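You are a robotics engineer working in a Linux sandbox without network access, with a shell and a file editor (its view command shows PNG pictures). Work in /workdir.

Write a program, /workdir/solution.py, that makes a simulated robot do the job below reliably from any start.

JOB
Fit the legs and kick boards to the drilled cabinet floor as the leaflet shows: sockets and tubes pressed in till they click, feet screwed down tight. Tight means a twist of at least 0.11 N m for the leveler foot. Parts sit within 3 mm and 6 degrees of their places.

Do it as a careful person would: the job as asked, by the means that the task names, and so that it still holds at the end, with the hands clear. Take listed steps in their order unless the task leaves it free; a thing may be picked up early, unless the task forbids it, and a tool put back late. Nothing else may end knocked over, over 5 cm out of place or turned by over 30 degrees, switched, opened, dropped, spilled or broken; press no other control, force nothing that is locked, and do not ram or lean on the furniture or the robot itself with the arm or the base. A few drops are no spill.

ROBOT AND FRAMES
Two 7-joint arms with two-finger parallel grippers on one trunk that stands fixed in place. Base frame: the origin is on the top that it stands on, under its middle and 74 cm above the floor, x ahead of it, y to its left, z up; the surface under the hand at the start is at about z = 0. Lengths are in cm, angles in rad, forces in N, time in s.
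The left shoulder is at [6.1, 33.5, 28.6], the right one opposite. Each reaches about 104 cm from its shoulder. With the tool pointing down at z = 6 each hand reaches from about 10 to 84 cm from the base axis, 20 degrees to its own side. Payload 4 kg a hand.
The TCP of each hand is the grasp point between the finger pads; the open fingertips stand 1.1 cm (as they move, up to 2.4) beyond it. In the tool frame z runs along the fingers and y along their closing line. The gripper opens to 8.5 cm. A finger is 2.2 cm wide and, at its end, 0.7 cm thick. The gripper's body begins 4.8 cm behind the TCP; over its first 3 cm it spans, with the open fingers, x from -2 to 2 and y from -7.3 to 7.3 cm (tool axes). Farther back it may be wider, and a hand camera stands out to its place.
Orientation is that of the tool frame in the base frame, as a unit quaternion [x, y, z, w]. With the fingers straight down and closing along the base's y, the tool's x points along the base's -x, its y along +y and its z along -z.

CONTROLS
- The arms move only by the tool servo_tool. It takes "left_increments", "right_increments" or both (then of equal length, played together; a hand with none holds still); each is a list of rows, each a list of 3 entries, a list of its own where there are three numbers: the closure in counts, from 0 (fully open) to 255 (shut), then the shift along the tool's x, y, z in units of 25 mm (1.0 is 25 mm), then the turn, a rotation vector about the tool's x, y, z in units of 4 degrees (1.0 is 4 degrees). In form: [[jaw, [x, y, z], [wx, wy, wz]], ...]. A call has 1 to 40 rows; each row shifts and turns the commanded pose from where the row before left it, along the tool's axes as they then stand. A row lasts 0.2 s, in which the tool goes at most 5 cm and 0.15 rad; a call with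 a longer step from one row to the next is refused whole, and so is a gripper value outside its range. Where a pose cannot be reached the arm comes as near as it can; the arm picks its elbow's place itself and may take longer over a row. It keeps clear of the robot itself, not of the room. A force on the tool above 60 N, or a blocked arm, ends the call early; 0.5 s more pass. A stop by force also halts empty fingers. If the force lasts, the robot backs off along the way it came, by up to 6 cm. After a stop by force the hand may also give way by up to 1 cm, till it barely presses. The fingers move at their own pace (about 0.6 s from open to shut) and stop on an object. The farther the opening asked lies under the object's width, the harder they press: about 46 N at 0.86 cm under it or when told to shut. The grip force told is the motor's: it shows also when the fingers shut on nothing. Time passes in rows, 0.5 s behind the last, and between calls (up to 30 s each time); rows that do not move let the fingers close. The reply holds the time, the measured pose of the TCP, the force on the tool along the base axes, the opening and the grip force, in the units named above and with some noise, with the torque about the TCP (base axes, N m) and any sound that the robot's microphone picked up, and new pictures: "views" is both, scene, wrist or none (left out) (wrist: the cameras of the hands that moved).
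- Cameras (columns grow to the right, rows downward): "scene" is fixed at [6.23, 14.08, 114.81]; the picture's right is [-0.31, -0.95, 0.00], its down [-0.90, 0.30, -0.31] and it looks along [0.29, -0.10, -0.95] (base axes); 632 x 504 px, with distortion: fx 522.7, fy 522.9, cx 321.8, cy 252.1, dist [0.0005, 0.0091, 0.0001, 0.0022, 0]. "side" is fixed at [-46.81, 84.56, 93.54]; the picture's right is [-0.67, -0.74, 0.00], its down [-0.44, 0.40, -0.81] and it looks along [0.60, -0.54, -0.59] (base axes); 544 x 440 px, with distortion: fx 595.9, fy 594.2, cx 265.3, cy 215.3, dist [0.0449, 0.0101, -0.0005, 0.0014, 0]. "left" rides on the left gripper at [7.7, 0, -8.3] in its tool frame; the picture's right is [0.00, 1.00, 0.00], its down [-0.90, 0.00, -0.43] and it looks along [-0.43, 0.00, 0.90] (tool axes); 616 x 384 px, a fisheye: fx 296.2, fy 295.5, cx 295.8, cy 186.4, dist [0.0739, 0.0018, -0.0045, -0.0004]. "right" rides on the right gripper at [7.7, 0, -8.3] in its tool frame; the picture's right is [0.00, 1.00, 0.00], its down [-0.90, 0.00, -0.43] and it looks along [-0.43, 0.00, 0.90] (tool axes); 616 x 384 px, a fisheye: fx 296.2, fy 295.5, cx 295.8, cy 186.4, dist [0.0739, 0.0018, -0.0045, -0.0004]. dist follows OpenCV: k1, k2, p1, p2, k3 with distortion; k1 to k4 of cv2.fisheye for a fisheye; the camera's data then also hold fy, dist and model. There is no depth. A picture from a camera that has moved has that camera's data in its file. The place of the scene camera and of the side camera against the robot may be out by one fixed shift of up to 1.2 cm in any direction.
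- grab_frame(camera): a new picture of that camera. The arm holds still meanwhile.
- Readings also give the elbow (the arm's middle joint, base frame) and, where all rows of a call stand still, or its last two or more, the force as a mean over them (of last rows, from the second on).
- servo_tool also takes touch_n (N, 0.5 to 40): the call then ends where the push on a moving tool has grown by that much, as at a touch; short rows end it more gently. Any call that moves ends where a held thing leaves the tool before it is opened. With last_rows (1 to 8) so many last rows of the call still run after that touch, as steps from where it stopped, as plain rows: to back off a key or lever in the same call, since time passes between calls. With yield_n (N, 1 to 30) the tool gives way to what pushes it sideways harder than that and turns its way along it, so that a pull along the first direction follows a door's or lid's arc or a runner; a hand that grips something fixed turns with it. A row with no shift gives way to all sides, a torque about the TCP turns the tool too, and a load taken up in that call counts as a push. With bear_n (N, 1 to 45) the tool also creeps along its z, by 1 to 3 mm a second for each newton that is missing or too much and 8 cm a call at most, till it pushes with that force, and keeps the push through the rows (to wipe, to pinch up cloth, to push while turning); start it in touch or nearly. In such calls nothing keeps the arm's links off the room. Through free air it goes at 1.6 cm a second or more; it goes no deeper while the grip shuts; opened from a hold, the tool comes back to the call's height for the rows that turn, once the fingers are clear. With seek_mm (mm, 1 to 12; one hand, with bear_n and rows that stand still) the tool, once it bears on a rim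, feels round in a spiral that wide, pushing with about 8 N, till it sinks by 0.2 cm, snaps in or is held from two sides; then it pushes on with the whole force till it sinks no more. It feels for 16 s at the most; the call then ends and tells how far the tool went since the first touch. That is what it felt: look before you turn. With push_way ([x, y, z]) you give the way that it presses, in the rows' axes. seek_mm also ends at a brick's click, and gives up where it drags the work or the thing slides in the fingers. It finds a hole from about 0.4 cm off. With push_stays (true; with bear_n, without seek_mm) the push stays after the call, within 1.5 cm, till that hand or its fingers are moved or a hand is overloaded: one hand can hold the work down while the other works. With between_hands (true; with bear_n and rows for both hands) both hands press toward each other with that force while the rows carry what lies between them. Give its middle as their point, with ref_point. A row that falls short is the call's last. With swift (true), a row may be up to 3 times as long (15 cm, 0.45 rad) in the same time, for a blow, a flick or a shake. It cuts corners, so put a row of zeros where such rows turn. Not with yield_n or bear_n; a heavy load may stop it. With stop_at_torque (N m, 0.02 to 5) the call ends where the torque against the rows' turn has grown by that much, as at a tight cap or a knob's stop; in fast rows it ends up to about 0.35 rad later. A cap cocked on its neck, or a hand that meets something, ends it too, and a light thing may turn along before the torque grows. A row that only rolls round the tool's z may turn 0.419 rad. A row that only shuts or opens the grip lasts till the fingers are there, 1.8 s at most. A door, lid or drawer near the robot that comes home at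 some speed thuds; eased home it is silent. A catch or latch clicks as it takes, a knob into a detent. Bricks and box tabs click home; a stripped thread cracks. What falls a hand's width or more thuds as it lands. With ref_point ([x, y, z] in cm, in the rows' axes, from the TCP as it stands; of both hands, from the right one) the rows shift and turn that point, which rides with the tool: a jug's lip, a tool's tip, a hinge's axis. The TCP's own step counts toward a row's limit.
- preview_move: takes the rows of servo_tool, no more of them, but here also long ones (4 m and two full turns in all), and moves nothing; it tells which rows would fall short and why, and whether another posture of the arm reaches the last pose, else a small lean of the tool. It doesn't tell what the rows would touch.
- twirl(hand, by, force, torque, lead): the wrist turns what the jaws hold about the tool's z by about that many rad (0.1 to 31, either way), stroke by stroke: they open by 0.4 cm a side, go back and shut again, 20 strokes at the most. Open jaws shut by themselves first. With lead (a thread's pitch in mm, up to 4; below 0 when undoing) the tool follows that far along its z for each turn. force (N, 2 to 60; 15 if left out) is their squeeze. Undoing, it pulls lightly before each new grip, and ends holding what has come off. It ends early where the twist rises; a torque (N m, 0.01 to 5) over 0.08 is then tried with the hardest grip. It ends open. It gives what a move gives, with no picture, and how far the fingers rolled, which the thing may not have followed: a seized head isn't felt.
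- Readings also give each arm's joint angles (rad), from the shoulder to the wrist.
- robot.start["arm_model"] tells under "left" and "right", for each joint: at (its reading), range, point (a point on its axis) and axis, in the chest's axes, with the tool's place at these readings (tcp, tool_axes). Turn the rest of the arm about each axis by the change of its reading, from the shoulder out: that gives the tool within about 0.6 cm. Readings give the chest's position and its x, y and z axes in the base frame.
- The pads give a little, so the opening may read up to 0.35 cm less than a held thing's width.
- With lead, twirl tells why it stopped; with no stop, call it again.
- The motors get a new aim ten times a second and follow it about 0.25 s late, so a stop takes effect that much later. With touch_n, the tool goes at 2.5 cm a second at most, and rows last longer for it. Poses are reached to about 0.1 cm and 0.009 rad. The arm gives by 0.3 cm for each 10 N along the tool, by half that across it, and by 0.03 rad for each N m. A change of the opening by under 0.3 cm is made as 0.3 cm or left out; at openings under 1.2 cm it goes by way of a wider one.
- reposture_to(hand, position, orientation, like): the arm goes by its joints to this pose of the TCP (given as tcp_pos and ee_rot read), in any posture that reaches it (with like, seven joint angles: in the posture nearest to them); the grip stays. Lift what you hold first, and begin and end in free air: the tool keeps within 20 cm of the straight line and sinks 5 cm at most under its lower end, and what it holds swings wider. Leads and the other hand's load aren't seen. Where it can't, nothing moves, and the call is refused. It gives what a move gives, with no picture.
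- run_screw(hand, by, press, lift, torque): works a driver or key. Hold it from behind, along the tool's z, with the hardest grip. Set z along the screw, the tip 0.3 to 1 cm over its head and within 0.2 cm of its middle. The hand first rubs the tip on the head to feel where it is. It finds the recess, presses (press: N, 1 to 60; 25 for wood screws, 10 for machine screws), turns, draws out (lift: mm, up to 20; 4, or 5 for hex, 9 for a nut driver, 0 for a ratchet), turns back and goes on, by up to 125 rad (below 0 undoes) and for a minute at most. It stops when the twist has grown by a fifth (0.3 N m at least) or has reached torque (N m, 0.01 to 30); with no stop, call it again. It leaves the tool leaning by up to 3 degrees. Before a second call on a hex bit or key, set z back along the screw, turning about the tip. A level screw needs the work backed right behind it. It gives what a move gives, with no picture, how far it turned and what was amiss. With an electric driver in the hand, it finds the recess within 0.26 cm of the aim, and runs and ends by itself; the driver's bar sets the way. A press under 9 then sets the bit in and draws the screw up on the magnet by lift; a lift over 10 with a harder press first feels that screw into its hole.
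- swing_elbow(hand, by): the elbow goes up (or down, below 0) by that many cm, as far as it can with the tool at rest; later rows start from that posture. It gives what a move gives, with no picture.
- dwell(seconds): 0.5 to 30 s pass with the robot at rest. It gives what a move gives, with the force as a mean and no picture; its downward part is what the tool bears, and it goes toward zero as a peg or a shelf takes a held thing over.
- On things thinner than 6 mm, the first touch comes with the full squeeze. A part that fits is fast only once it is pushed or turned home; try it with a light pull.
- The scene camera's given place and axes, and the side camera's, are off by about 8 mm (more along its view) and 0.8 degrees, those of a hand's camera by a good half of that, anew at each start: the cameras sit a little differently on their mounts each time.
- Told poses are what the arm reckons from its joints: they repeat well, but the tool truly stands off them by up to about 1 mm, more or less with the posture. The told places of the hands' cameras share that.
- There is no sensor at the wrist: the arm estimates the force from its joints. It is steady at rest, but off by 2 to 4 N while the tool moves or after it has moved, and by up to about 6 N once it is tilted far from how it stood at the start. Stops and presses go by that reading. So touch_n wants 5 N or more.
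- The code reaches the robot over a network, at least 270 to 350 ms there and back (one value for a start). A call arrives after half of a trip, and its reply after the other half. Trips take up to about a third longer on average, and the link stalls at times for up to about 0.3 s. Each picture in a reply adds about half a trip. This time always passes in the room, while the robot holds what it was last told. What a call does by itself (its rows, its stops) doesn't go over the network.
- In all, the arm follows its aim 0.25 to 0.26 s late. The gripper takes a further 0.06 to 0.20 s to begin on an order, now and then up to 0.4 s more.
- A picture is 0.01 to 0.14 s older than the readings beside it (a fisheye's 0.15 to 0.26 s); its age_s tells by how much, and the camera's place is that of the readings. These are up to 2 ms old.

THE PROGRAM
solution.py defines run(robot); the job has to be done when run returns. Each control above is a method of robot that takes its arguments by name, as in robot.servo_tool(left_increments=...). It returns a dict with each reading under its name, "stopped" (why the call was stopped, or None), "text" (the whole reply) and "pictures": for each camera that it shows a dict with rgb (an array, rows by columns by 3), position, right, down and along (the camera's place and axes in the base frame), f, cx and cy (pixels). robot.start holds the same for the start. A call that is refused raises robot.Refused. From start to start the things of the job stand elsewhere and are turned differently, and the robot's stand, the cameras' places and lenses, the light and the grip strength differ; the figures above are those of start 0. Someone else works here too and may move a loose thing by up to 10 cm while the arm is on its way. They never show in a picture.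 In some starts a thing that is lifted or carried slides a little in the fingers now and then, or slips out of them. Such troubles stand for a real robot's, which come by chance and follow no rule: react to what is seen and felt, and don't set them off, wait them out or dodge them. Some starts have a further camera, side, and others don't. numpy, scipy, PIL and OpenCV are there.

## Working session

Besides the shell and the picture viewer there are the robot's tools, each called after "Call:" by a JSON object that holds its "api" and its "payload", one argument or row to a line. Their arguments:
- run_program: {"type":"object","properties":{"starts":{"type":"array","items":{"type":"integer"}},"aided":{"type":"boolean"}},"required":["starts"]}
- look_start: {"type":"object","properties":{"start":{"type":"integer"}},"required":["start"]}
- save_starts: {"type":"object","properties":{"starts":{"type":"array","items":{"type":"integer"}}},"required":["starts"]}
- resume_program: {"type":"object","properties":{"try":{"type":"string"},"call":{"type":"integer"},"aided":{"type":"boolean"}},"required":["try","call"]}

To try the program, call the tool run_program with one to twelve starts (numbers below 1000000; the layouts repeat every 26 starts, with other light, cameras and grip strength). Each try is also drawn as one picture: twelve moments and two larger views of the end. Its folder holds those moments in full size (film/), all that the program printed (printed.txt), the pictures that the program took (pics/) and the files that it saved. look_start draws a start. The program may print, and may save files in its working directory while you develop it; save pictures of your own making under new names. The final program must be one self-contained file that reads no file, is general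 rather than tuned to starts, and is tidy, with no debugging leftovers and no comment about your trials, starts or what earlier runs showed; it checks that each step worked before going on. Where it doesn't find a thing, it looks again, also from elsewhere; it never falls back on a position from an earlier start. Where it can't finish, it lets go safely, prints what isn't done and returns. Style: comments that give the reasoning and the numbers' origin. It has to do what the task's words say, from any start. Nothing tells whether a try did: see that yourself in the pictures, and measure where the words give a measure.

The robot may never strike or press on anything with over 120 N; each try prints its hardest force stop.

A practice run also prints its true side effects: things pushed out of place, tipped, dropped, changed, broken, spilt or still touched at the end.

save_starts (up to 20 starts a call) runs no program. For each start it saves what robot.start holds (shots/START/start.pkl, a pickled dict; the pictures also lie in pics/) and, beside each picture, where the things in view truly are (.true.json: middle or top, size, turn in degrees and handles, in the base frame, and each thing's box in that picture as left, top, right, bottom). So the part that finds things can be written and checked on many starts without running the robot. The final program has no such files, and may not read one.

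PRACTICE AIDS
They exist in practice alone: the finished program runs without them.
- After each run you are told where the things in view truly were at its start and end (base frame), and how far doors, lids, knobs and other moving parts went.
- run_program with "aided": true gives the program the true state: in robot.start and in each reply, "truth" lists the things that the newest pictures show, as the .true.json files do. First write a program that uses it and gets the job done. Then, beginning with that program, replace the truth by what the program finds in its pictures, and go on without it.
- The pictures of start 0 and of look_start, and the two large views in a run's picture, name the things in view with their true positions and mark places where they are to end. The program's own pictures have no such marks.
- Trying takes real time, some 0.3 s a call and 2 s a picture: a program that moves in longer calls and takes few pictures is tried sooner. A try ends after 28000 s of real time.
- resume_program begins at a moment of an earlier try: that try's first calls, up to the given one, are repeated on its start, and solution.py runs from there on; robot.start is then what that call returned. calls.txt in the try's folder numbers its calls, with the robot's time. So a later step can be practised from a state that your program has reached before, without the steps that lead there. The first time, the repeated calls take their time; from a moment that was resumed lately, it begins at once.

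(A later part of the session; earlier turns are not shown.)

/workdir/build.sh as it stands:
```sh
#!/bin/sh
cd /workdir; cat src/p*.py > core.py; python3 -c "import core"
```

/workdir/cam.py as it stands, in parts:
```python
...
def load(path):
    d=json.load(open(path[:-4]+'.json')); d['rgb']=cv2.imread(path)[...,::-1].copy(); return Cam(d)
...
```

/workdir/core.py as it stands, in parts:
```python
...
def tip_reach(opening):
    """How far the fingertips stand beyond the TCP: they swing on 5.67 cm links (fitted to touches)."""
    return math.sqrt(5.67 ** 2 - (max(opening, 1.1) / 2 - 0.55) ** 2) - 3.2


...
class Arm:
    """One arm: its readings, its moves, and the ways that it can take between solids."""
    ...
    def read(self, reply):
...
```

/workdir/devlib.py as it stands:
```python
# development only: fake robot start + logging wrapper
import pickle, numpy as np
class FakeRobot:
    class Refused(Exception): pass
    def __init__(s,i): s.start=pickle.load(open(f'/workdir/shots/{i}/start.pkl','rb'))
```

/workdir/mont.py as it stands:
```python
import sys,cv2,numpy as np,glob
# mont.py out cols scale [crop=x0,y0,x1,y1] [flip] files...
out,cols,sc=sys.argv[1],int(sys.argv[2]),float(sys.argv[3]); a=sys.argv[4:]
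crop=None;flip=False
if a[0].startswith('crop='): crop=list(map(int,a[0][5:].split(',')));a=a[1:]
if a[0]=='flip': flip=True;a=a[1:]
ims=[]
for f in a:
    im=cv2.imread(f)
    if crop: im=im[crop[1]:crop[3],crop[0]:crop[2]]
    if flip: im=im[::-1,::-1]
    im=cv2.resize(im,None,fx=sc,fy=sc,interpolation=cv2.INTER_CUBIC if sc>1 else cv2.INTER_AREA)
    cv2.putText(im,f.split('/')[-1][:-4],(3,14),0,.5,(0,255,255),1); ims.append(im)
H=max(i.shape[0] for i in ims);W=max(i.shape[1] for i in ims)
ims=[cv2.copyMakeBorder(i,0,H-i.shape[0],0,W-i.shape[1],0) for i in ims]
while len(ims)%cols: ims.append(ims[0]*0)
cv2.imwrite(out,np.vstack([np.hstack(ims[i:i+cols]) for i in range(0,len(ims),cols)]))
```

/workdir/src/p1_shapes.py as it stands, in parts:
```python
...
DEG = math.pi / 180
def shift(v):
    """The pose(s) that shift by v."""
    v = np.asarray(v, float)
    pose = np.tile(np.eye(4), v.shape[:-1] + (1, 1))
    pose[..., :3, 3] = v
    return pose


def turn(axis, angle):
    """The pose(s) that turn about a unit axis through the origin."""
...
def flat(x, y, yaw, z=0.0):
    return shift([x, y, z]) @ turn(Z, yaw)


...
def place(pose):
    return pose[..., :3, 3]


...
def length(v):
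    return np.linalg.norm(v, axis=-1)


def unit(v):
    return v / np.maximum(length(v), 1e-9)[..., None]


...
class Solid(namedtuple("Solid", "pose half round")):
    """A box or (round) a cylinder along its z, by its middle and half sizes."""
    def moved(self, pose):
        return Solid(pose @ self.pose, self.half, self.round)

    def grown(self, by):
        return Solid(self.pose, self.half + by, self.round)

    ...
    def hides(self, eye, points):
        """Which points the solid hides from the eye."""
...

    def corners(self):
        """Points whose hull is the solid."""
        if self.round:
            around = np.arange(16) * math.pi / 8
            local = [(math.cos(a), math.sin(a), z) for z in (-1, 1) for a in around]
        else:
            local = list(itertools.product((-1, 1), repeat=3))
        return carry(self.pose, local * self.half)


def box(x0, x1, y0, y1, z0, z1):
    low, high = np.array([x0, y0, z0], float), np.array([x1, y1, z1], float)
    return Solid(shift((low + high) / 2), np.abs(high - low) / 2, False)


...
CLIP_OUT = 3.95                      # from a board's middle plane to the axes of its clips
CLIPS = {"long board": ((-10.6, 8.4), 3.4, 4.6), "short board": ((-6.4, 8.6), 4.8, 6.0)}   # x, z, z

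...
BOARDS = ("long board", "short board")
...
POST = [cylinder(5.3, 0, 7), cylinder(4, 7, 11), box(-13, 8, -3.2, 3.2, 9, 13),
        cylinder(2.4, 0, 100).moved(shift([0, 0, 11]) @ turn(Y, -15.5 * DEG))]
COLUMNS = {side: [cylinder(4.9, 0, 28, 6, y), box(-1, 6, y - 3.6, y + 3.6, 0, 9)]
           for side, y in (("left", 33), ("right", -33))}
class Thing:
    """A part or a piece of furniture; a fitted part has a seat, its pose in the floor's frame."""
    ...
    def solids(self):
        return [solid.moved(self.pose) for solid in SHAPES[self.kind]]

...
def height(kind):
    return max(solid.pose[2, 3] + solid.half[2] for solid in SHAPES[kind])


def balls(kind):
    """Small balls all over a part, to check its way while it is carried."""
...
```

Call:
{"api": "run_program", "payload": {
  "starts": [117,118,119,120,121,122,123,124,125,126,127,128],
  "aided": true
}}

```text
start 117: the program ran to its end; ended at 99 s after 36 calls; force stops 0; side effects: none; picture: runs/010_start117/film.png
truly, at the start (base frame, cm): drilled cabinet floor middle [38.3, -7.8, 0.9], turned -91.0 degrees; long kick board middle [37.5, 29.7, 4.5], turned 180.0 degrees; short kick board middle [37.5, 20.2, 4.5], turned 180.0 degrees; corner connector middle [32.0, 11.8, 4.5], turned 76.0 degrees; leveler socket middle [12.6, -50.2, 2.1], turned 133.0 degrees; leveler socket middle [11.5, -8.6, 2.1], turned 132.0 degrees; leveler socket middle [33.2, -38.2, 2.3], turned 47.0 degrees; leveler socket middle [50.4, -29.5, 2.3], turned -90.0 degrees; leveler tube middle [17.6, -38.3, 1.4], turned 54.0 degrees; leveler tube middle [11.2, -20.0, 1.4], turned 66.0 degrees; leveler tube middle [19.0, -22.9, 1.4], turned -111.0 degrees; leveler tube middle [46.4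, -55.8, 1.4], turned 174.0 degrees; leveler foot middle [26.2, -52.0, 1.7], turned -14.0 degrees; leveler foot middle [24.6, -37.4, 1.7], turned -24.0 degrees; leveler foot middle [55.4, -40.4, 1.7], turned 160.0 degrees; leveler foot middle [36.5, -51.2, 1.7], turned -176.0 degrees
truly, at the end (base frame, cm): drilled cabinet floor middle [38.3, -7.8, 0.9], turned -91.0 degrees; long kick board middle [37.5, 29.7, 4.5], turned 180.0 degrees; short kick board middle [37.5, 20.2, 4.5], turned 180.0 degrees; corner connector middle [32.0, 11.8, 4.5], turned 76.0 degrees; leveler socket middle [12.6, -50.2, 2.1], turned 133.0 degrees; leveler socket middle [11.5, -8.6, 2.1], turned 132.0 degrees; leveler socket middle [33.2, -38.2, 2.3], turned 47.0 degrees; leveler socket middle [50.4, -29.5, 2.3], turned -90.0 degrees; leveler tube middle [17.6, -38.3, 1.4], turned 54.0 degrees; leveler tube middle [11.2, -20.0, 1.4], turned 66.0 degrees; leveler tube middle [19.0, -22.9, 1.4], turned -111.0 degrees; leveler tube middle [46.4, -55.8, 1.4], turned 174.0 degrees; leveler foot middle [26.2, -52.0, 1.7], turned -14.0 degrees; leveler foot middle [24.6, -37.4, 1.7], turned -24.0 degrees; leveler foot middle [55.4, -40.4, 1.7], turned 160.0 degrees; leveler foot middle [36.5, -51.2, 1.7], turned -176.0 degrees
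right 2 t: 19.6 q err 0.045 err [-0.07  0.07  0.01] 0.32

start 118: the program ran to its end; ended at 104 s after 36 calls; force stops 0; side effects: none; picture: runs/010_start118/film.png
truly, at the start (base frame, cm): drilled cabinet floor middle [35.5, -17.0, 0.9], turned -90.0 degrees; long kick board middle [29.4, 29.8, 4.5], turned -12.0 degrees; short kick board middle [35.7, 5.8, 4.5], turned 3.0 degrees; corner connector middle [24.5, 14.0, 4.5], turned 61.0 degrees; leveler socket middle [17.1, -20.7, 2.1], turned -11.0 degrees; leveler socket middle [33.2, -39.5, 2.3], turned -90.0 degrees; leveler socket middle [41.8, -39.5, 2.3], turned -90.0 degrees; leveler socket middle [50.4, -39.5, 2.3], turned -90.0 degrees; leveler tube middle [9.2, -45.5, 1.4], turned -115.0 degrees; leveler tube middle [17.4, -31.8, 1.4], turned 95.0 degrees; leveler tube middle [51.5, -26.3, 1.4], turned 70.0 degrees; leveler tube middle [23.8, -63.0, 1.4], turned -94.0 degrees; leveler foot middle [12.6, -59.9, 1.7], turned 171.0 degrees; leveler foot middle [37.5, -65.9, 1.7], turned 40.0 degrees; leveler foot middle [53.0, -66.4, 1.7], turned 90.0 degrees; leveler foot middle [50.4, -55.0, 1.9], turned -90.0 degrees
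truly, at the end (base frame, cm): drilled cabinet floor middle [35.5, -17.0, 0.9], turned -90.0 degrees; long kick board middle [29.4, 29.8, 4.5], turned -12.0 degrees; short kick board middle [35.7, 5.8, 4.5], turned 3.0 degrees; corner connector middle [24.5, 14.0, 4.5], turned 61.0 degrees; leveler socket middle [17.1, -20.7, 2.1], turned -11.0 degrees; leveler socket middle [33.2, -39.5, 2.3], turned -90.0 degrees; leveler socket middle [41.8, -39.5, 2.3], turned -90.0 degrees; leveler socket middle [50.4, -39.5, 2.3], turned -90.0 degrees; leveler tube middle [9.2, -45.5, 1.4], turned -115.0 degrees; leveler tube middle [17.4, -31.8, 1.4], turned 95.0 degrees; leveler tube middle [51.5, -26.3, 1.4], turned 70.0 degrees; leveler tube middle [23.8, -63.0, 1.4], turned -94.0 degrees; leveler foot middle [12.6, -59.9, 1.7], turned 171.0 degrees; leveler foot middle [37.5, -65.9, 1.7], turned 40.0 degrees; leveler foot middle [53.0, -66.4, 1.7], turned 90.0 degrees; leveler foot middle [50.4, -55.0, 1.9], turned -90.0 degrees
left 2 t: 103.2 q err 0.023 err [-0.02  0.03 -0.06] 0.23

start 119: the program ran to its end; ended at 98 s after 36 calls; force stops 0; side effects: none; picture: runs/010_start119/film.png
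truly, at the start (base frame, cm): drilled cabinet floor middle [34.6, -3.5, 0.9], turned -167.0 degrees; long kick board middle [37.8, 42.0, 4.5], turned 53.0 degrees; short kick board middle [37.5, 20.2, 4.5], turned 180.0 degrees; corner connector middle [18.7, 19.0, 4.5], turned 166.0 degrees; leveler socket middle [25.8, -25.3, 2.1], turned -93.0 degrees; leveler socket middle [40.8, -53.2, 2.1], turned 54.0 degrees; leveler socket middle [23.8, -34.1, 2.3], turned 70.0 degrees; leveler socket middle [50.4, -29.5, 2.3], turned -90.0 degrees; leveler tube middle [15.7, -34.7, 1.4], turned 96.0 degrees; leveler tube middle [24.9, -55.7, 1.4], turned -17.0 degrees; leveler tube middle [9.5, -48.5, 1.4], turned 153.0 degrees; leveler tube middle [50.4, -37.5, 4.6], turned -90.0 degrees; leveler foot middle [24.6, -45.0, 1.9], turned -90.0 degrees; leveler foot middle [33.2, -45.0, 1.9], turned -90.0 degrees; leveler foot middle [40.8, -40.7, 1.7], turned 70.0 degrees; leveler foot middle [52.8, -50.2, 1.7], turned -159.0 degrees
truly, at the end (base frame, cm): drilled cabinet floor middle [34.6, -3.5, 0.9], turned -167.0 degrees; long kick board middle [37.8, 42.0, 4.5], turned 53.0 degrees; short kick board middle [37.5, 20.2, 4.5], turned 180.0 degrees; corner connector middle [18.7, 19.0, 4.5], turned 166.0 degrees; leveler socket middle [25.8, -25.3, 2.1], turned -93.0 degrees; leveler socket middle [40.8, -53.2, 2.1], turned 54.0 degrees; leveler socket middle [23.8, -34.1, 2.3], turned 70.0 degrees; leveler socket middle [50.4, -29.5, 2.3], turned -90.0 degrees; leveler tube middle [15.7, -34.7, 1.4], turned 96.0 degrees; leveler tube middle [24.9, -55.7, 1.4], turned -17.0 degrees; leveler tube middle [9.5, -48.5, 1.4], turned 153.0 degrees; leveler tube middle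 [50.4, -37.5, 4.6], turned -90.0 degrees; leveler foot middle [24.6, -45.0, 1.9], turned -90.0 degrees; leveler foot middle [33.2, -45.0, 1.9], turned -90.0 degrees; leveler foot middle [40.8, -40.7, 1.7], turned 70.0 degrees; leveler foot middle [52.8, -50.2, 1.7], turned -159.0 degrees
right 2 t: 19.4 q err 0.065 err [-0.02  0.08 -0.01] 0.14

start 120: the program ran to its end; ended at 111 s after 40 calls; force stops 0; side effects: none; picture: runs/010_start120/film.png
truly, at the start (base frame, cm): drilled cabinet floor middle [37.5, 13.0, 0.9], turned 87.0 degrees; long kick board middle [37.4, 59.5, 4.5], turned -162.0 degrees; short kick board middle [37.5, 40.2, 4.5], turned 180.0 degrees; corner connector middle [47.5, 32.9, 4.5], turned 1.0 degrees; leveler socket middle [8.7, -15.2, 2.1], turned 35.0 degrees; leveler socket middle [33.2, -9.5, 2.3], turned -90.0 degrees; leveler socket middle [41.8, -9.5, 2.3], turned -90.0 degrees; leveler socket middle [50.4, -9.5, 2.3], turned -90.0 degrees; leveler tube middle [11.3, 2.7, 1.4], turned 144.0 degrees; leveler tube middle [15.6, 17.6, 1.4], turned 147.0 degrees; leveler tube middle [56.5, -20.1, 1.5], turned -1.0 degrees; leveler tube middle [54.2, -28.6, 1.4], turned -103.0 degrees; leveler foot middle [19.5, -25.3, 1.7], turned 1.0 degrees; leveler foot middle [31.8, -30.4, 1.7], turned -35.0 degrees; leveler foot middle [20.6, -7.0, 1.7], turned -156.0 degrees; leveler foot middle [41.0, -31.8, 1.7], turned 30.0 degrees
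truly, at the end (base frame, cm): drilled cabinet floor middle [37.5, 13.0, 0.9], turned 87.0 degrees; long kick board middle [37.4, 59.5, 4.5], turned -162.0 degrees; short kick board middle [37.5, 40.2, 4.5], turned 180.0 degrees; corner connector middle [47.5, 32.9, 4.5], turned 1.0 degrees; leveler socket middle [8.7, -15.2, 2.1], turned 35.0 degrees; leveler socket middle [33.2, -9.5, 2.3], turned -90.0 degrees; leveler socket middle [41.8, -9.5, 2.3], turned -90.0 degrees; leveler socket middle [50.4, -9.5, 2.3], turned -90.0 degrees; leveler tube middle [11.3, 2.7, 1.4], turned 144.0 degrees; leveler tube middle [15.6, 17.6, 1.4], turned 147.0 degrees; leveler tube middle [56.5, -20.1, 1.5], turned -1.0 degrees; leveler tube middle [54.2, -28.6, 1.4], turned -103.0 degrees; leveler foot middle [19.5, -25.3, 1.7], turned 1.0 degrees; leveler foot middle [31.8, -30.4, 1.7], turned -35.0 degrees; leveler foot middle [20.6, -7.0, 1.7], turned -156.0 degrees; leveler foot middle [41.0, -31.8, 1.7], turned 30.0 degrees

start 121: the program ran to its end; ended at 112 s after 40 calls; force stops 0; side effects: none; picture: runs/010_start121/film.png
truly, at the start (base frame, cm): drilled cabinet floor middle [38.6, 12.4, 0.9], turned -86.0 degrees; long kick board middle [40.9, 59.2, 4.5], turned 39.0 degrees; short kick board middle [37.5, 40.2, 4.5], turned 180.0 degrees; corner connector middle [44.3, 31.9, 4.5], turned 43.0 degrees; leveler socket middle [4.7, -9.0, 2.1], turned -10.0 degrees; leveler socket middle [17.0, -26.4, 2.1], turned 120.0 degrees; leveler socket middle [41.8, -9.5, 2.3], turned -90.0 degrees; leveler socket middle [55.5, -19.5, 2.1], turned 94.0 degrees; leveler tube middle [13.3, 11.5, 1.4], turned 127.0 degrees; leveler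 tube middle [47.2, -29.5, 1.4], turned 5.0 degrees; leveler tube middle [18.6, -2.1, 1.4], turned -45.0 degrees; leveler tube middle [34.6, -13.2, 4.6], turned -129.0 degrees; leveler foot middle [41.0, -35.6, 1.7], turned -178.0 degrees; leveler foot middle [27.3, -21.5, 1.8], turned -7.0 degrees; leveler foot middle [36.6, -21.0, 1.7], turned 2.0 degrees; leveler foot middle [54.5, -32.2, 1.7], turned -10.0 degrees
truly, at the end (base frame, cm): drilled cabinet floor middle [38.6, 12.4, 0.9], turned -86.0 degrees; long kick board middle [40.9, 59.2, 4.5], turned 39.0 degrees; short kick board middle [37.5, 40.2, 4.5], turned 180.0 degrees; corner connector middle [44.3, 31.9, 4.5], turned 43.0 degrees; leveler socket middle [4.7, -9.0, 2.1], turned -10.0 degrees; leveler socket middle [17.0, -26.4, 2.1], turned 120.0 degrees; leveler socket middle [41.8, -9.5, 2.3], turned -90.0 degrees; leveler socket middle [55.5, -19.5, 2.1], turned 94.0 degrees; leveler tube middle [13.3, 11.5, 1.4], turned 127.0 degrees; leveler tube middle [47.2, -29.5, 1.4], turned 5.0 degrees; leveler tube middle [18.6, -2.1, 1.4], turned -45.0 degrees; leveler tube middle [34.6, -13.2, 4.6], turned -129.0 degrees; leveler foot middle [41.0, -35.6, 1.7], turned -178.0 degrees; leveler foot middle [27.3, -21.5, 1.8], turned -7.0 degrees; leveler foot middle [36.6, -21.0, 1.7], turned 2.0 degrees; leveler foot middle [54.5, -32.2, 1.7], turned -10.0 degrees

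start 122: the program ran to its end; ended at 111 s after 40 calls; force stops 0; side effects: none; picture: runs/010_start122/film.png
truly, at the start (base frame, cm): drilled cabinet floor middle [30.7, 13.6, 0.9], turned 0.0 degrees; long kick board middle [31.2, 64.3, 4.5], turned 64.0 degrees; short kick board middle [32.5, 45.2, 4.5], turned 180.0 degrees; corner connector middle [10.8, 18.8, 4.5], turned -1.0 degrees; leveler socket middle [13.7, -5.3, 2.1], turned -56.0 degrees; leveler socket middle [28.2, -4.5, 2.3], turned -90.0 degrees; leveler socket middle [37.4, -13.2, 2.3], turned 8.0 degrees; leveler socket middle [45.4, -4.5, 2.3], turned -90.0 degrees; leveler tube middle [29.1, -16.4, 1.4], turned -91.0 degrees; leveler tube middle [7.5, -21.9, 1.4], turned 175.0 degrees; leveler tube middle [47.3, -25.0, 1.4], turned 168.0 degrees; leveler tube middle [26.4, -27.7, 1.4], turned 2.0 degrees; leveler foot middle [19.6, -20.0, 1.9], turned -90.0 degrees; leveler foot middle [35.2, -27.5, 1.7], turned -109.0 degrees; leveler foot middle [11.3, -15.3, 1.7], turned -166.0 degrees; leveler foot middle [48.0, -16.0, 1.7], turned 144.0 degrees
truly, at the end (base frame, cm): drilled cabinet floor middle [30.7, 13.6, 0.9], turned 0.0 degrees; long kick board middle [31.2, 64.3, 4.5], turned 64.0 degrees; short kick board middle [32.5, 45.2, 4.5], turned 180.0 degrees; corner connector middle [10.8, 18.8, 4.5], turned -1.0 degrees; leveler socket middle [13.7, -5.3, 2.1], turned -56.0 degrees; leveler socket middle [28.2, -4.5, 2.3], turned -90.0 degrees; leveler socket middle [37.4, -13.2, 2.3], turned 8.0 degrees; leveler socket middle [45.4, -4.5, 2.3], turned -90.0 degrees; leveler tube middle [29.1, -16.4, 1.4], turned -91.0 degrees; leveler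 tube middle [7.5, -21.9, 1.4], turned 175.0 degrees; leveler tube middle [47.3, -25.0, 1.4], turned 168.0 degrees; leveler tube middle [26.4, -27.7, 1.4], turned 2.0 degrees; leveler foot middle [19.6, -20.0, 1.9], turned -90.0 degrees; leveler foot middle [35.2, -27.5, 1.7], turned -109.0 degrees; leveler foot middle [11.3, -15.3, 1.7], turned -166.0 degrees; leveler foot middle [48.0, -16.0, 1.7], turned 144.0 degrees
right 2 t: 24.3 q err 0.035 err [ 0.   -0.01 -0.02] 0.15

start 123: the program ran to its end; ended at 97 s after 35 calls; force stops 0; side effects: none; picture: runs/010_start123/film.png
truly, at the start (base frame, cm): drilled cabinet floor middle [33.1, 8.9, 0.9], turned 99.0 degrees; long kick board middle [32.1, 38.5, 4.5], turned 5.0 degrees; short kick board middle [32.5, 30.2, 4.5], turned 180.0 degrees; corner connector middle [41.9, 51.3, 4.5], turned 156.0 degrees; leveler socket middle [17.4, -14.3, 2.1], turned 91.0 degrees; leveler socket middle [28.4, -24.5, 2.2], turned 45.0 degrees; leveler socket middle [0.4, -22.9, 2.1], turned -121.0 degrees; leveler socket middle [45.9, -23.5, 2.3], turned -44.0 degrees; leveler tube middle [10.8, 3.2, 1.4], turned 12.0 degrees; leveler tube middle [4.0, -8.4, 1.4], turned 12.0 degrees; leveler tube middle [36.8, -27.5, 4.6], turned -90.0 degrees; leveler tube middle [34.2, -44.8, 1.4], turned -19.0 degrees; leveler foot middle [23.8, -46.9, 1.7], turned 90.0 degrees; leveler foot middle [15.9, -42.1, 1.7], turned -161.0 degrees; leveler foot middle [36.8, -35.0, 1.9], turned -90.0 degrees; leveler foot middle [44.0, -39.5, 1.7], turned 37.0 degrees
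truly, at the end (base frame, cm): drilled cabinet floor middle [33.1, 8.9, 0.9], turned 99.0 degrees; long kick board middle [32.1, 38.5, 4.5], turned 5.0 degrees; short kick board middle [32.5, 30.2, 4.5], turned 180.0 degrees; corner connector middle [41.9, 51.3, 4.5], turned 156.0 degrees; leveler socket middle [17.4, -14.3, 2.1], turned 91.0 degrees; leveler socket middle [28.4, -24.5, 2.2], turned 45.0 degrees; leveler socket middle [0.4, -22.9, 2.1], turned -121.0 degrees; leveler socket middle [45.9, -23.5, 2.3], turned -44.0 degrees; leveler tube middle [10.8, 3.2, 1.4], turned 12.0 degrees; leveler tube middle [4.0, -8.4, 1.4], turned 12.0 degrees; leveler tube middle [36.8, -27.5, 4.6], turned -90.0 degrees; leveler tube middle [34.2, -44.8, 1.4], turned -19.0 degrees; leveler foot middle [23.8, -46.9, 1.7], turned 90.0 degrees; leveler foot middle [15.9, -42.1, 1.7], turned -161.0 degrees; leveler foot middle [36.8, -35.0, 1.9], turned -90.0 degrees; leveler foot middle [44.0, -39.5, 1.7], turned 37.0 degrees

start 124: the program ran to its end; ended at 95 s after 35 calls; force stops 0; side effects: none; picture: runs/010_start124/film.png
truly, at the start (base frame, cm): drilled cabinet floor middle [35.3, -5.5, 0.9], turned -83.0 degrees; long kick board middle [41.4, 39.4, 4.5], turned -87.0 degrees; short kick board middle [37.5, 20.2, 4.5], turned 180.0 degrees; corner connector middle [26.7, 27.7, 4.5], turned -158.0 degrees; leveler socket middle [24.6, -29.5, 2.3], turned -90.0 degrees; leveler socket middle [33.2, -29.5, 2.3], turned -90.0 degrees; leveler socket middle [41.8, -29.5, 2.3], turned -90.0 degrees; leveler socket middle [50.4, -29.5, 2.3], turned -90.0 degrees; leveler tube middle [54.8, -55.1, 1.4], turned 124.0 degrees; leveler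 tube middle [39.8, -51.3, 1.4], turned 140.0 degrees; leveler tube middle [19.0, -43.1, 1.4], turned 79.0 degrees; leveler tube middle [29.9, -49.6, 4.6], turned 69.0 degrees; leveler foot middle [12.6, -21.4, 1.7], turned -13.0 degrees; leveler foot middle [34.0, -40.7, 1.7], turned -1.0 degrees; leveler foot middle [23.7, -53.0, 1.7], turned -80.0 degrees; leveler foot middle [46.1, -50.7, 1.7], turned -150.0 degrees
truly, at the end (base frame, cm): drilled cabinet floor middle [35.3, -5.5, 0.9], turned -83.0 degrees; long kick board middle [41.4, 39.4, 4.5], turned -87.0 degrees; short kick board middle [37.5, 20.2, 4.5], turned 180.0 degrees; corner connector middle [26.7, 27.7, 4.5], turned -158.0 degrees; leveler socket middle [24.6, -29.5, 2.3], turned -90.0 degrees; leveler socket middle [33.2, -29.5, 2.3], turned -90.0 degrees; leveler socket middle [41.8, -29.5, 2.3], turned -90.0 degrees; leveler socket middle [50.4, -29.5, 2.3], turned -90.0 degrees; leveler tube middle [54.8, -55.1, 1.4], turned 124.0 degrees; leveler tube middle [39.8, -51.3, 1.4], turned 140.0 degrees; leveler tube middle [19.0, -43.1, 1.4], turned 79.0 degrees; leveler tube middle [29.9, -49.6, 4.6], turned 69.0 degrees; leveler foot middle [12.6, -21.4, 1.7], turned -13.0 degrees; leveler foot middle [34.0, -40.7, 1.7], turned -1.0 degrees; leveler foot middle [23.7, -53.0, 1.7], turned -80.0 degrees; leveler foot middle [46.1, -50.7, 1.7], turned -150.0 degrees

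start 125: the program ran to its end; ended at 97 s after 35 calls; force stops 0; side effects: none; picture: runs/010_start125/film.png
truly, at the start (base frame, cm): drilled cabinet floor middle [37.4, -2.6, 0.9], turned -99.0 degrees; long kick board middle [44.3, 34.4, 4.5], turned -1.0 degrees; short kick board middle [37.5, 20.2, 4.5], turned 180.0 degrees; corner connector middle [11.8, 19.1, 4.5], turned -88.0 degrees; leveler socket middle [12.3, -7.8, 2.1], turned 100.0 degrees; leveler socket middle [18.3, -32.6, 2.1], turned 144.0 degrees; leveler socket middle [33.6, -33.0, 2.3], turned 149.0 degrees; leveler socket middle [50.4, -29.5, 2.3], turned -90.0 degrees; leveler tube middle [11.4, -50.9, 1.4], turned -13.0 degrees; leveler tube middle [53.2, -52.4, 1.4], turned 154.0 degrees; leveler tube middle [41.6, -33.2, 1.4], turned -179.0 degrees; leveler tube middle [32.0, -24.2, 1.4], turned -3.0 degrees; leveler foot middle [25.9, -56.4, 1.7], turned 73.0 degrees; leveler foot middle [24.0, -41.7, 1.8], turned 2.0 degrees; leveler foot middle [40.9, -59.7, 1.7], turned -178.0 degrees; leveler foot middle [54.8, -44.8, 1.8], turned -112.0 degrees
truly, at the end (base frame, cm): drilled cabinet floor middle [37.4, -2.6, 0.9], turned -99.0 degrees; long kick board middle [44.3, 34.4, 4.5], turned -1.0 degrees; short kick board middle [37.5, 20.2, 4.5], turned 180.0 degrees; corner connector middle [11.8, 19.1, 4.5], turned -88.0 degrees; leveler socket middle [12.3, -7.8, 2.1], turned 100.0 degrees; leveler socket middle [18.3, -32.6, 2.1], turned 144.0 degrees; leveler socket middle [33.6, -33.0, 2.3], turned 149.0 degrees; leveler socket middle [50.4, -29.5, 2.3], turned -90.0 degrees; leveler tube middle [11.4, -50.9, 1.4], turned -13.0 degrees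; leveler tube middle [53.2, -52.4, 1.4], turned 154.0 degrees; leveler tube middle [41.6, -33.2, 1.4], turned -179.0 degrees; leveler tube middle [32.0, -24.2, 1.4], turned -3.0 degrees; leveler foot middle [25.9, -56.4, 1.7], turned 73.0 degrees; leveler foot middle [24.0, -41.7, 1.8], turned 2.0 degrees; leveler foot middle [40.9, -59.7, 1.7], turned -178.0 degrees; leveler foot middle [54.8, -44.8, 1.8], turned -112.0 degrees

start 126: the program ran to its end; ended at 114 s after 40 calls; force stops 0; side effects: none; picture: runs/010_start126/film.png
truly, at the start (base frame, cm): drilled cabinet floor middle [36.4, 16.5, 0.9], turned -81.0 degrees; long kick board middle [37.5, 49.7, 4.5], turned 180.0 degrees; short kick board middle [37.5, 40.2, 4.5], turned 180.0 degrees; corner connector middle [31.1, 59.2, 4.5], turned 122.0 degrees; leveler socket middle [23.8, -31.0, 2.1], turned 160.0 degrees; leveler socket middle [33.2, -9.5, 2.3], turned -90.0 degrees; leveler socket middle [20.0, -5.6, 2.1], turned 91.0 degrees; leveler socket middle [36.7, -37.3, 2.1], turned 146.0 degrees; leveler tube middle [9.3, 13.7, 1.4], turned 61.0 degrees; leveler tube middle [50.0, -13.1, 4.6], turned 87.0 degrees; leveler tube middle [45.8, -32.2, 1.4], turned 103.0 degrees; leveler tube middle [60.8, -18.4, 1.4], turned 98.0 degrees; leveler foot middle [6.8, -9.6, 1.7], turned 92.0 degrees; leveler foot middle [55.3, -12.9, 1.7], turned -1.0 degrees; leveler foot middle [41.8, -25.0, 1.9], turned -90.0 degrees; leveler foot middle [54.4, -30.7, 1.7], turned -11.0 degrees
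truly, at the end (base frame, cm): drilled cabinet floor middle [36.4, 16.5, 0.9], turned -81.0 degrees; long kick board middle [37.5, 49.7, 4.5], turned 180.0 degrees; short kick board middle [37.5, 40.2, 4.5], turned 180.0 degrees; corner connector middle [31.1, 59.2, 4.5], turned 122.0 degrees; leveler socket middle [23.8, -31.0, 2.1], turned 160.0 degrees; leveler socket middle [33.2, -9.5, 2.3], turned -90.0 degrees; leveler socket middle [20.0, -5.6, 2.1], turned 91.0 degrees; leveler socket middle [36.7, -37.3, 2.1], turned 146.0 degrees; leveler tube middle [9.3, 13.7, 1.4], turned 61.0 degrees; leveler tube middle [50.0, -13.1, 4.6], turned 87.0 degrees; leveler tube middle [45.8, -32.2, 1.4], turned 103.0 degrees; leveler tube middle [60.8, -18.4, 1.4], turned 98.0 degrees; leveler foot middle [6.8, -9.6, 1.7], turned 92.0 degrees; leveler foot middle [55.3, -12.9, 1.7], turned -1.0 degrees; leveler foot middle [41.8, -25.0, 1.9], turned -90.0 degrees; leveler foot middle [54.4, -30.7, 1.7], turned -11.0 degrees

start 127: the program ran to its end; ended at 110 s after 40 calls; force stops 0; side effects: none; picture: runs/010_start127/film.png
truly, at the start (base frame, cm): drilled cabinet floor middle [35.3, 18.7, 0.9], turned 86.0 degrees; long kick board middle [43.4, 53.0, 4.5], turned -158.0 degrees; short kick board middle [26.1, 40.2, 4.5], turned -180.0 degrees; corner connector middle [15.2, 25.3, 4.5], turned -88.0 degrees; leveler socket middle [3.8, -12.4, 2.1], turned -131.0 degrees; leveler socket middle [14.5, -4.0, 2.1], turned -79.0 degrees; leveler socket middle [23.8, -35.2, 2.1], turned 73.0 degrees; leveler socket middle [50.4, -9.5, 2.3], turned -90.0 degrees; leveler tube middle [38.6, -13.8, 1.4], turned -92.0 degrees; leveler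 tube middle [13.2, 6.3, 1.4], turned -169.0 degrees; leveler tube middle [49.1, -38.2, 1.4], turned -109.0 degrees; leveler tube middle [33.8, -35.7, 1.4], turned -62.0 degrees; leveler foot middle [30.5, -13.4, 1.7], turned -84.0 degrees; leveler foot middle [31.1, -21.7, 1.8], turned -170.0 degrees; leveler foot middle [39.3, -20.7, 1.7], turned 157.0 degrees; leveler foot middle [40.8, -35.3, 1.7], turned 174.0 degrees
truly, at the end (base frame, cm): drilled cabinet floor middle [35.3, 18.7, 0.9], turned 86.0 degrees; long kick board middle [43.4, 53.0, 4.5], turned -158.0 degrees; short kick board middle [26.1, 40.2, 4.5], turned -180.0 degrees; corner connector middle [15.2, 25.3, 4.5], turned -88.0 degrees; leveler socket middle [3.8, -12.4, 2.1], turned -131.0 degrees; leveler socket middle [14.5, -4.0, 2.1], turned -79.0 degrees; leveler socket middle [23.8, -35.2, 2.1], turned 73.0 degrees; leveler socket middle [50.4, -9.5, 2.3], turned -90.0 degrees; leveler tube middle [38.6, -13.8, 1.4], turned -92.0 degrees; leveler tube middle [13.2, 6.3, 1.4], turned -169.0 degrees; leveler tube middle [49.1, -38.2, 1.4], turned -109.0 degrees; leveler tube middle [33.8, -35.7, 1.4], turned -62.0 degrees; leveler foot middle [30.5, -13.4, 1.7], turned -84.0 degrees; leveler foot middle [31.1, -21.7, 1.8], turned -170.0 degrees; leveler foot middle [39.3, -20.7, 1.7], turned 157.0 degrees; leveler foot middle [40.8, -35.3, 1.7], turned 174.0 degrees

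start 128: the program ran to its end; ended at 110 s after 40 calls; force stops 0; side effects: none; picture: runs/010_start128/film.png
truly, at the start (base frame, cm): drilled cabinet floor middle [23.6, 12.0, 0.9], turned -86.0 degrees; long kick board middle [28.3, 51.2, 4.5], turned 175.0 degrees; short kick board middle [32.5, 35.2, 4.5], turned 180.0 degrees; corner connector middle [41.5, 42.8, 4.5], turned 137.0 degrees; leveler socket middle [44.1, -1.1, 2.1], turned -161.0 degrees; leveler socket middle [13.7, -11.9, 2.1], turned -19.0 degrees; leveler socket middle [36.8, -14.5, 2.3], turned -90.0 degrees; leveler socket middle [45.4, -14.5, 2.3], turned -90.0 degrees; leveler tube middle [29.4, -36.2, 1.4], turned -32.0 degrees; leveler tube middle [16.9, -40.3, 1.4], turned 103.0 degrees; leveler tube middle [36.8, -22.5, 4.6], turned -90.0 degrees; leveler tube middle [32.8, -8.5, 1.4], turned -11.0 degrees; leveler foot middle [22.6, -11.1, 1.7], turned 156.0 degrees; leveler foot middle [0.2, -21.0, 1.7], turned 149.0 degrees; leveler foot middle [44.4, -39.3, 1.7], turned 24.0 degrees; leveler foot middle [42.6, -25.8, 1.7], turned -68.0 degrees
truly, at the end (base frame, cm): drilled cabinet floor middle [23.6, 12.0, 0.9], turned -86.0 degrees; long kick board middle [28.3, 51.2, 4.5], turned 175.0 degrees; short kick board middle [32.5, 35.2, 4.5], turned 180.0 degrees; corner connector middle [41.5, 42.8, 4.5], turned 137.0 degrees; leveler socket middle [44.1, -1.1, 2.1], turned -161.0 degrees; leveler socket middle [13.7, -11.9, 2.1], turned -19.0 degrees; leveler socket middle [36.8, -14.5, 2.3], turned -90.0 degrees; leveler socket middle [45.4, -14.5, 2.3], turned -90.0 degrees; leveler tube middle [29.4, -36.2, 1.4], turned -32.0 degrees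; leveler tube middle [16.9, -40.3, 1.4], turned 103.0 degrees; leveler tube middle [36.8, -22.5, 4.6], turned -90.0 degrees; leveler tube middle [32.8, -8.5, 1.4], turned -11.0 degrees; leveler foot middle [22.6, -11.1, 1.7], turned 156.0 degrees; leveler foot middle [0.2, -21.0, 1.7], turned 149.0 degrees; leveler foot middle [44.4, -39.3, 1.7], turned 24.0 degrees; leveler foot middle [42.6, -25.8, 1.7], turned -68.0 degrees
right 2 t: 24.7 q err 0.003 err [ 0.04  0.04 -0.04] 0.19
```

```bash
cd /workdir; cat runs/010*/printed.txt; python3 mont.py v/a.png 4 0.66 $(for s in 106 108 111 115; do ls runs/009_start$s/pics/*_right.png | grep -v 000_ | head -4; done)
```

```text
right 2 t: 19.6 q err 0.045 err [-0.07  0.07  0.01] 0.32
left 2 t: 103.2 q err 0.023 err [-0.02  0.03 -0.06] 0.23
right 2 t: 19.4 q err 0.065 err [-0.02  0.08 -0.01] 0.14
right 2 t: 24.3 q err 0.035 err [ 0.   -0.01 -0.02] 0.15
right 2 t: 24.7 q err 0.003 err [ 0.04  0.04 -0.04] 0.19
```

View /workdir/v/a.png

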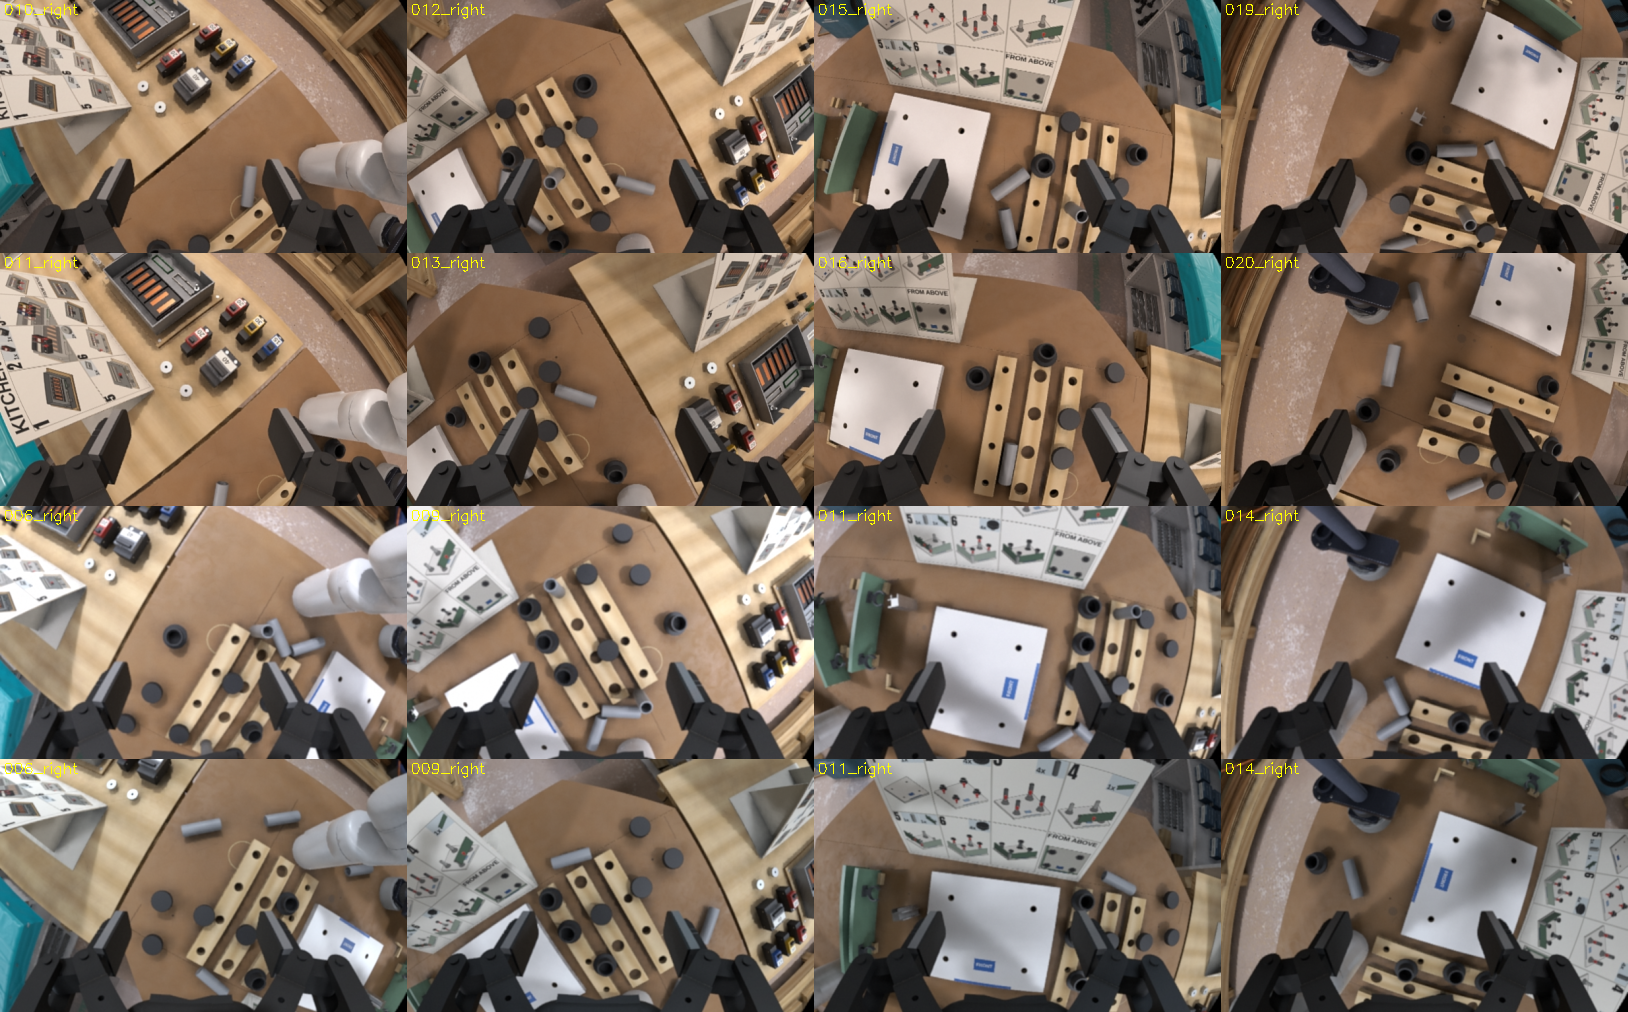

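```bash
cd /workdir && cat > src/p3_vision.py <<'E'


# ======================================================================== pictures

class View:
    """A hand camera's picture, with the robot as it stood then."""

    def __init__(self, picture, arm, arms):
        self.arm, self.rgb = arm, picture["rgb"].astype(np.float32)
        self.told = shift(picture["position"])
        self.told[:3, :3] = Rotation.from_matrix(
            np.transpose([picture["right"], picture["down"], picture["along"]])).as_matrix()
        self.focal = np.array([picture["f"], picture["fy"]])
        self.centre, self.bend = np.array([picture["cx"], picture["cy"]]), np.array(picture["dist"])
        # How far off the robot is in each pixel; the own finger pads are drawn exactly.
        self.depth = np.full(self.rgb.shape[:2], 999, np.float32)
        self.depth[-28:] = 0                     # the palm
        y, tip = arm.width / 2, tip_reach(arm.width)
        self.pads = [box(-1.2, 1.2, s * (y - 0.08), s * (y + 0.85), tip - 4.2, tip + 0.1).moved(arm.tool)
                     for s in (-1, 1)]
        for other in arms:
            middles, radii = other.balls()
            for middle, radius in zip(middles, radii):
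                if other is not arm or radius > 0.5:
                    self.paint_ball(middle, radius + (0.15 if radius < 3 else 0.5))
        for solid in POST + COLUMNS["left"] + COLUMNS["right"]:
            for piece in solid.pieces():
                self.paint(self.depth, piece.grown(0.3))

    @property
    def pose(self):
        return self.told @ self.arm.mount

    def pixels(self, points):
        """Where points show, by OpenCV's fisheye model."""
        local = (points - place(self.pose)) @ self.pose[:3, :3]
        out = np.maximum(np.hypot(local[..., 0], local[..., 1]), 1e-9)
        angle = np.minimum(np.arctan2(out, local[..., 2]), 1.5)
        bent = angle * np.polyval([*self.bend[::-1], 1], angle ** 2)
        return local[..., :2] * (bent / out)[..., None] * self.focal + self.centre

    def sample(self, image, pixels, outside=0.0):
        """The image's values at pixels (n x m x 2)."""
        return cv2.remap(image, pixels.astype(np.float32), None, cv2.INTER_LINEAR,
                         borderValue=(outside,) * 4)

    def paint_outline(self, depth, points, distance):
        pixels = self.pixels(points)
        if ((points - place(self.pose)) @ self.pose[:3, 2]).min() > 0:
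            layer = np.full_like(depth, 999)
            cv2.fillConvexPoly(layer, cv2.convexHull(np.round(pixels).astype(np.int32)), float(distance))
            np.minimum(depth, layer, out=depth)

    def paint(self, depth, solid):
        """Enter a solid in a map of depths, at the distance of its middle."""
        self.paint_outline(depth, solid.corners(), length(place(solid.pose) - place(self.pose)))

    def paint_ball(self, middle, radius):
        ray = middle - place(self.pose)
        distance = length(ray)
        if distance > 1.1 * radius:
            across = unit(np.cross(ray, self.pose[:3, 0] + 0.01))
            around = np.arange(12)[:, None] * math.pi / 6
            ring = np.cos(around) * across + np.sin(around) * np.cross(unit(ray), across)
            self.paint_outline(self.depth, middle + ring * radius / math.sqrt(1 - (radius / distance) ** 2),
                               distance - radius)

    def shows(self, points, solids):
        """Which points are in the picture and hidden neither by the robot nor by the solids."""
        eye, pixels = place(self.pose), self.pixels(points)
        seen = self.sample(self.depth, np.round(pixels)[None])[0] > length(points - eye)
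        seen &= (pixels > 2).all(1) & (pixels < np.array(self.depth.shape[::-1]) - 3).all(1)
        middle = points.mean(0)
        spread, ray = length(points - middle).max(), middle - eye
        for solid in solids + self.pads:
            offset = place(solid.pose) - eye
            aside = offset - np.clip(offset @ ray / (ray @ ray), 0, 1) * ray
            if seen.any() and length(aside) < spread + length(solid.half):
                seen &= ~solid.hides(eye, points)
        return seen
E
python3 - <<'E'
s=open('src/p1_shapes.py').read()
s=s.replace('''    def corners(self):''','''    def pieces(self):
        """The solid cut into pieces that are short enough to look straight in a fisheye picture."""
        counts = np.ceil(self.half / 5).astype(int)
        if self.round:
            counts[:2] = 1
        half = self.half / counts
        return [Solid(self.pose @ shift((2 * np.array(index) + 1) * half - self.half), half, self.round)
                for index in np.ndindex(*counts)]

    def corners(self):''')
open('src/p1_shapes.py','w').write(s)
E
./build.sh
cat >> devlib.py <<'E'
import glob, math
import core
from core import *
KIND={'drilled cabinet floor':'floor','long kick board':'long board','short kick board':'short board','corner connector':'connector','leveler socket':'socket','leveler tube':'tube','leveler foot':'foot'}
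def true_thing(t):
    k=KIND[t['name']]; c=np.array(t['centre']); yaw=t['yaw']*DEG
    if k=='floor': p=flat(c[0],c[1],yaw)
    elif k in BOARDS: p=flat(c[0],c[1],yaw,c[2]-4.5)@shift([0,-2.35,0])
    elif k=='connector': p=flat(c[0],c[1],yaw,c[2]-4.5)@shift([-.4,-.4,0])
    elif k=='tube' and t['tilt']>60: p=flat(c[0],c[1],yaw,c[2])@turn(Y,math.pi/2)@shift([0,0,-4.55])
    else: p=shift(c-[0,0,height(k)/2])
    th=Thing(k,p); th.true=t; return th
class Stub:
    class Refused(Exception): pass
def surveys(): return sorted(glob.glob('/workdir/runs/*/survey.pkl'),key=lambda f:int(f.split('start')[1].split('/')[0]))
def load_survey(f):
    if isinstance(f,int): f=glob.glob(f'/workdir/runs/*_start{f}/survey.pkl')[0]
    D=pickle.load(open(f,'rb')); r=Stub(); r.start=D['start']
    arms={s:Arm(r,s) for s in ('left','right')}; views=[]
    for d in D['data']:
        for s,a in arms.items(): a.q,a.tool,a.width=d['q'][s],d['tool'][s],d['width'][s]
        v=View(d['picture'],arms[d['side']],arms.values()); v.tag=d['tag']; views.append(v)
    tr=[]
    for t in D['truth']:
        if t['name'] in KIND and not any(u.true['name']==t['name'] and length(np.subtract(u.true['centre'],t['centre']))<1 for u in tr): tr.append(true_thing(t))
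    return arms,views,tr
def grid(ims,cols,out='/workdir/v/a.png',sc=1):
    ims=[cv2.resize(np.clip(i,0,255).astype(np.uint8),None,fx=sc,fy=sc,interpolation=cv2.INTER_AREA if sc<1 else cv2.INTER_CUBIC) for i in ims]
    ims=[np.dstack([i]*3) if i.ndim==2 else i for i in ims]
    H=max(i.shape[0] for i in ims);W=max(i.shape[1] for i in ims)
    ims=[cv2.copyMakeBorder(i,0,H-i.shape[0],0,W-i.shape[1],0) for i in ims]
    while len(ims)%cols: ims.append(ims[0]*0)
    cv2.imwrite(out,np.vstack([np.hstack(ims[i:i+cols]) for i in range(0,len(ims),cols)])[...,::-1])
E
python3 - <<'E'
from devlib import *
import time
t=time.time(); arms,views,tr=load_survey(115); print(time.time()-t,len(tr))
ims=[]
for v in views[:4]+views[7:9]:
    im=v.rgb.copy(); d=v.depth.copy()
    for p in v.pads: v.paint(d,p)
    m=(d<999).astype(np.uint8); e=cv2.morphologyEx(m,cv2.MORPH_GRADIENT,np.ones((2,2)))>0
    im[e]=(255,0,0); ims.append(im)
grid(ims,3,sc=.85)
E
```

```text
0.3388783931732178 16
```

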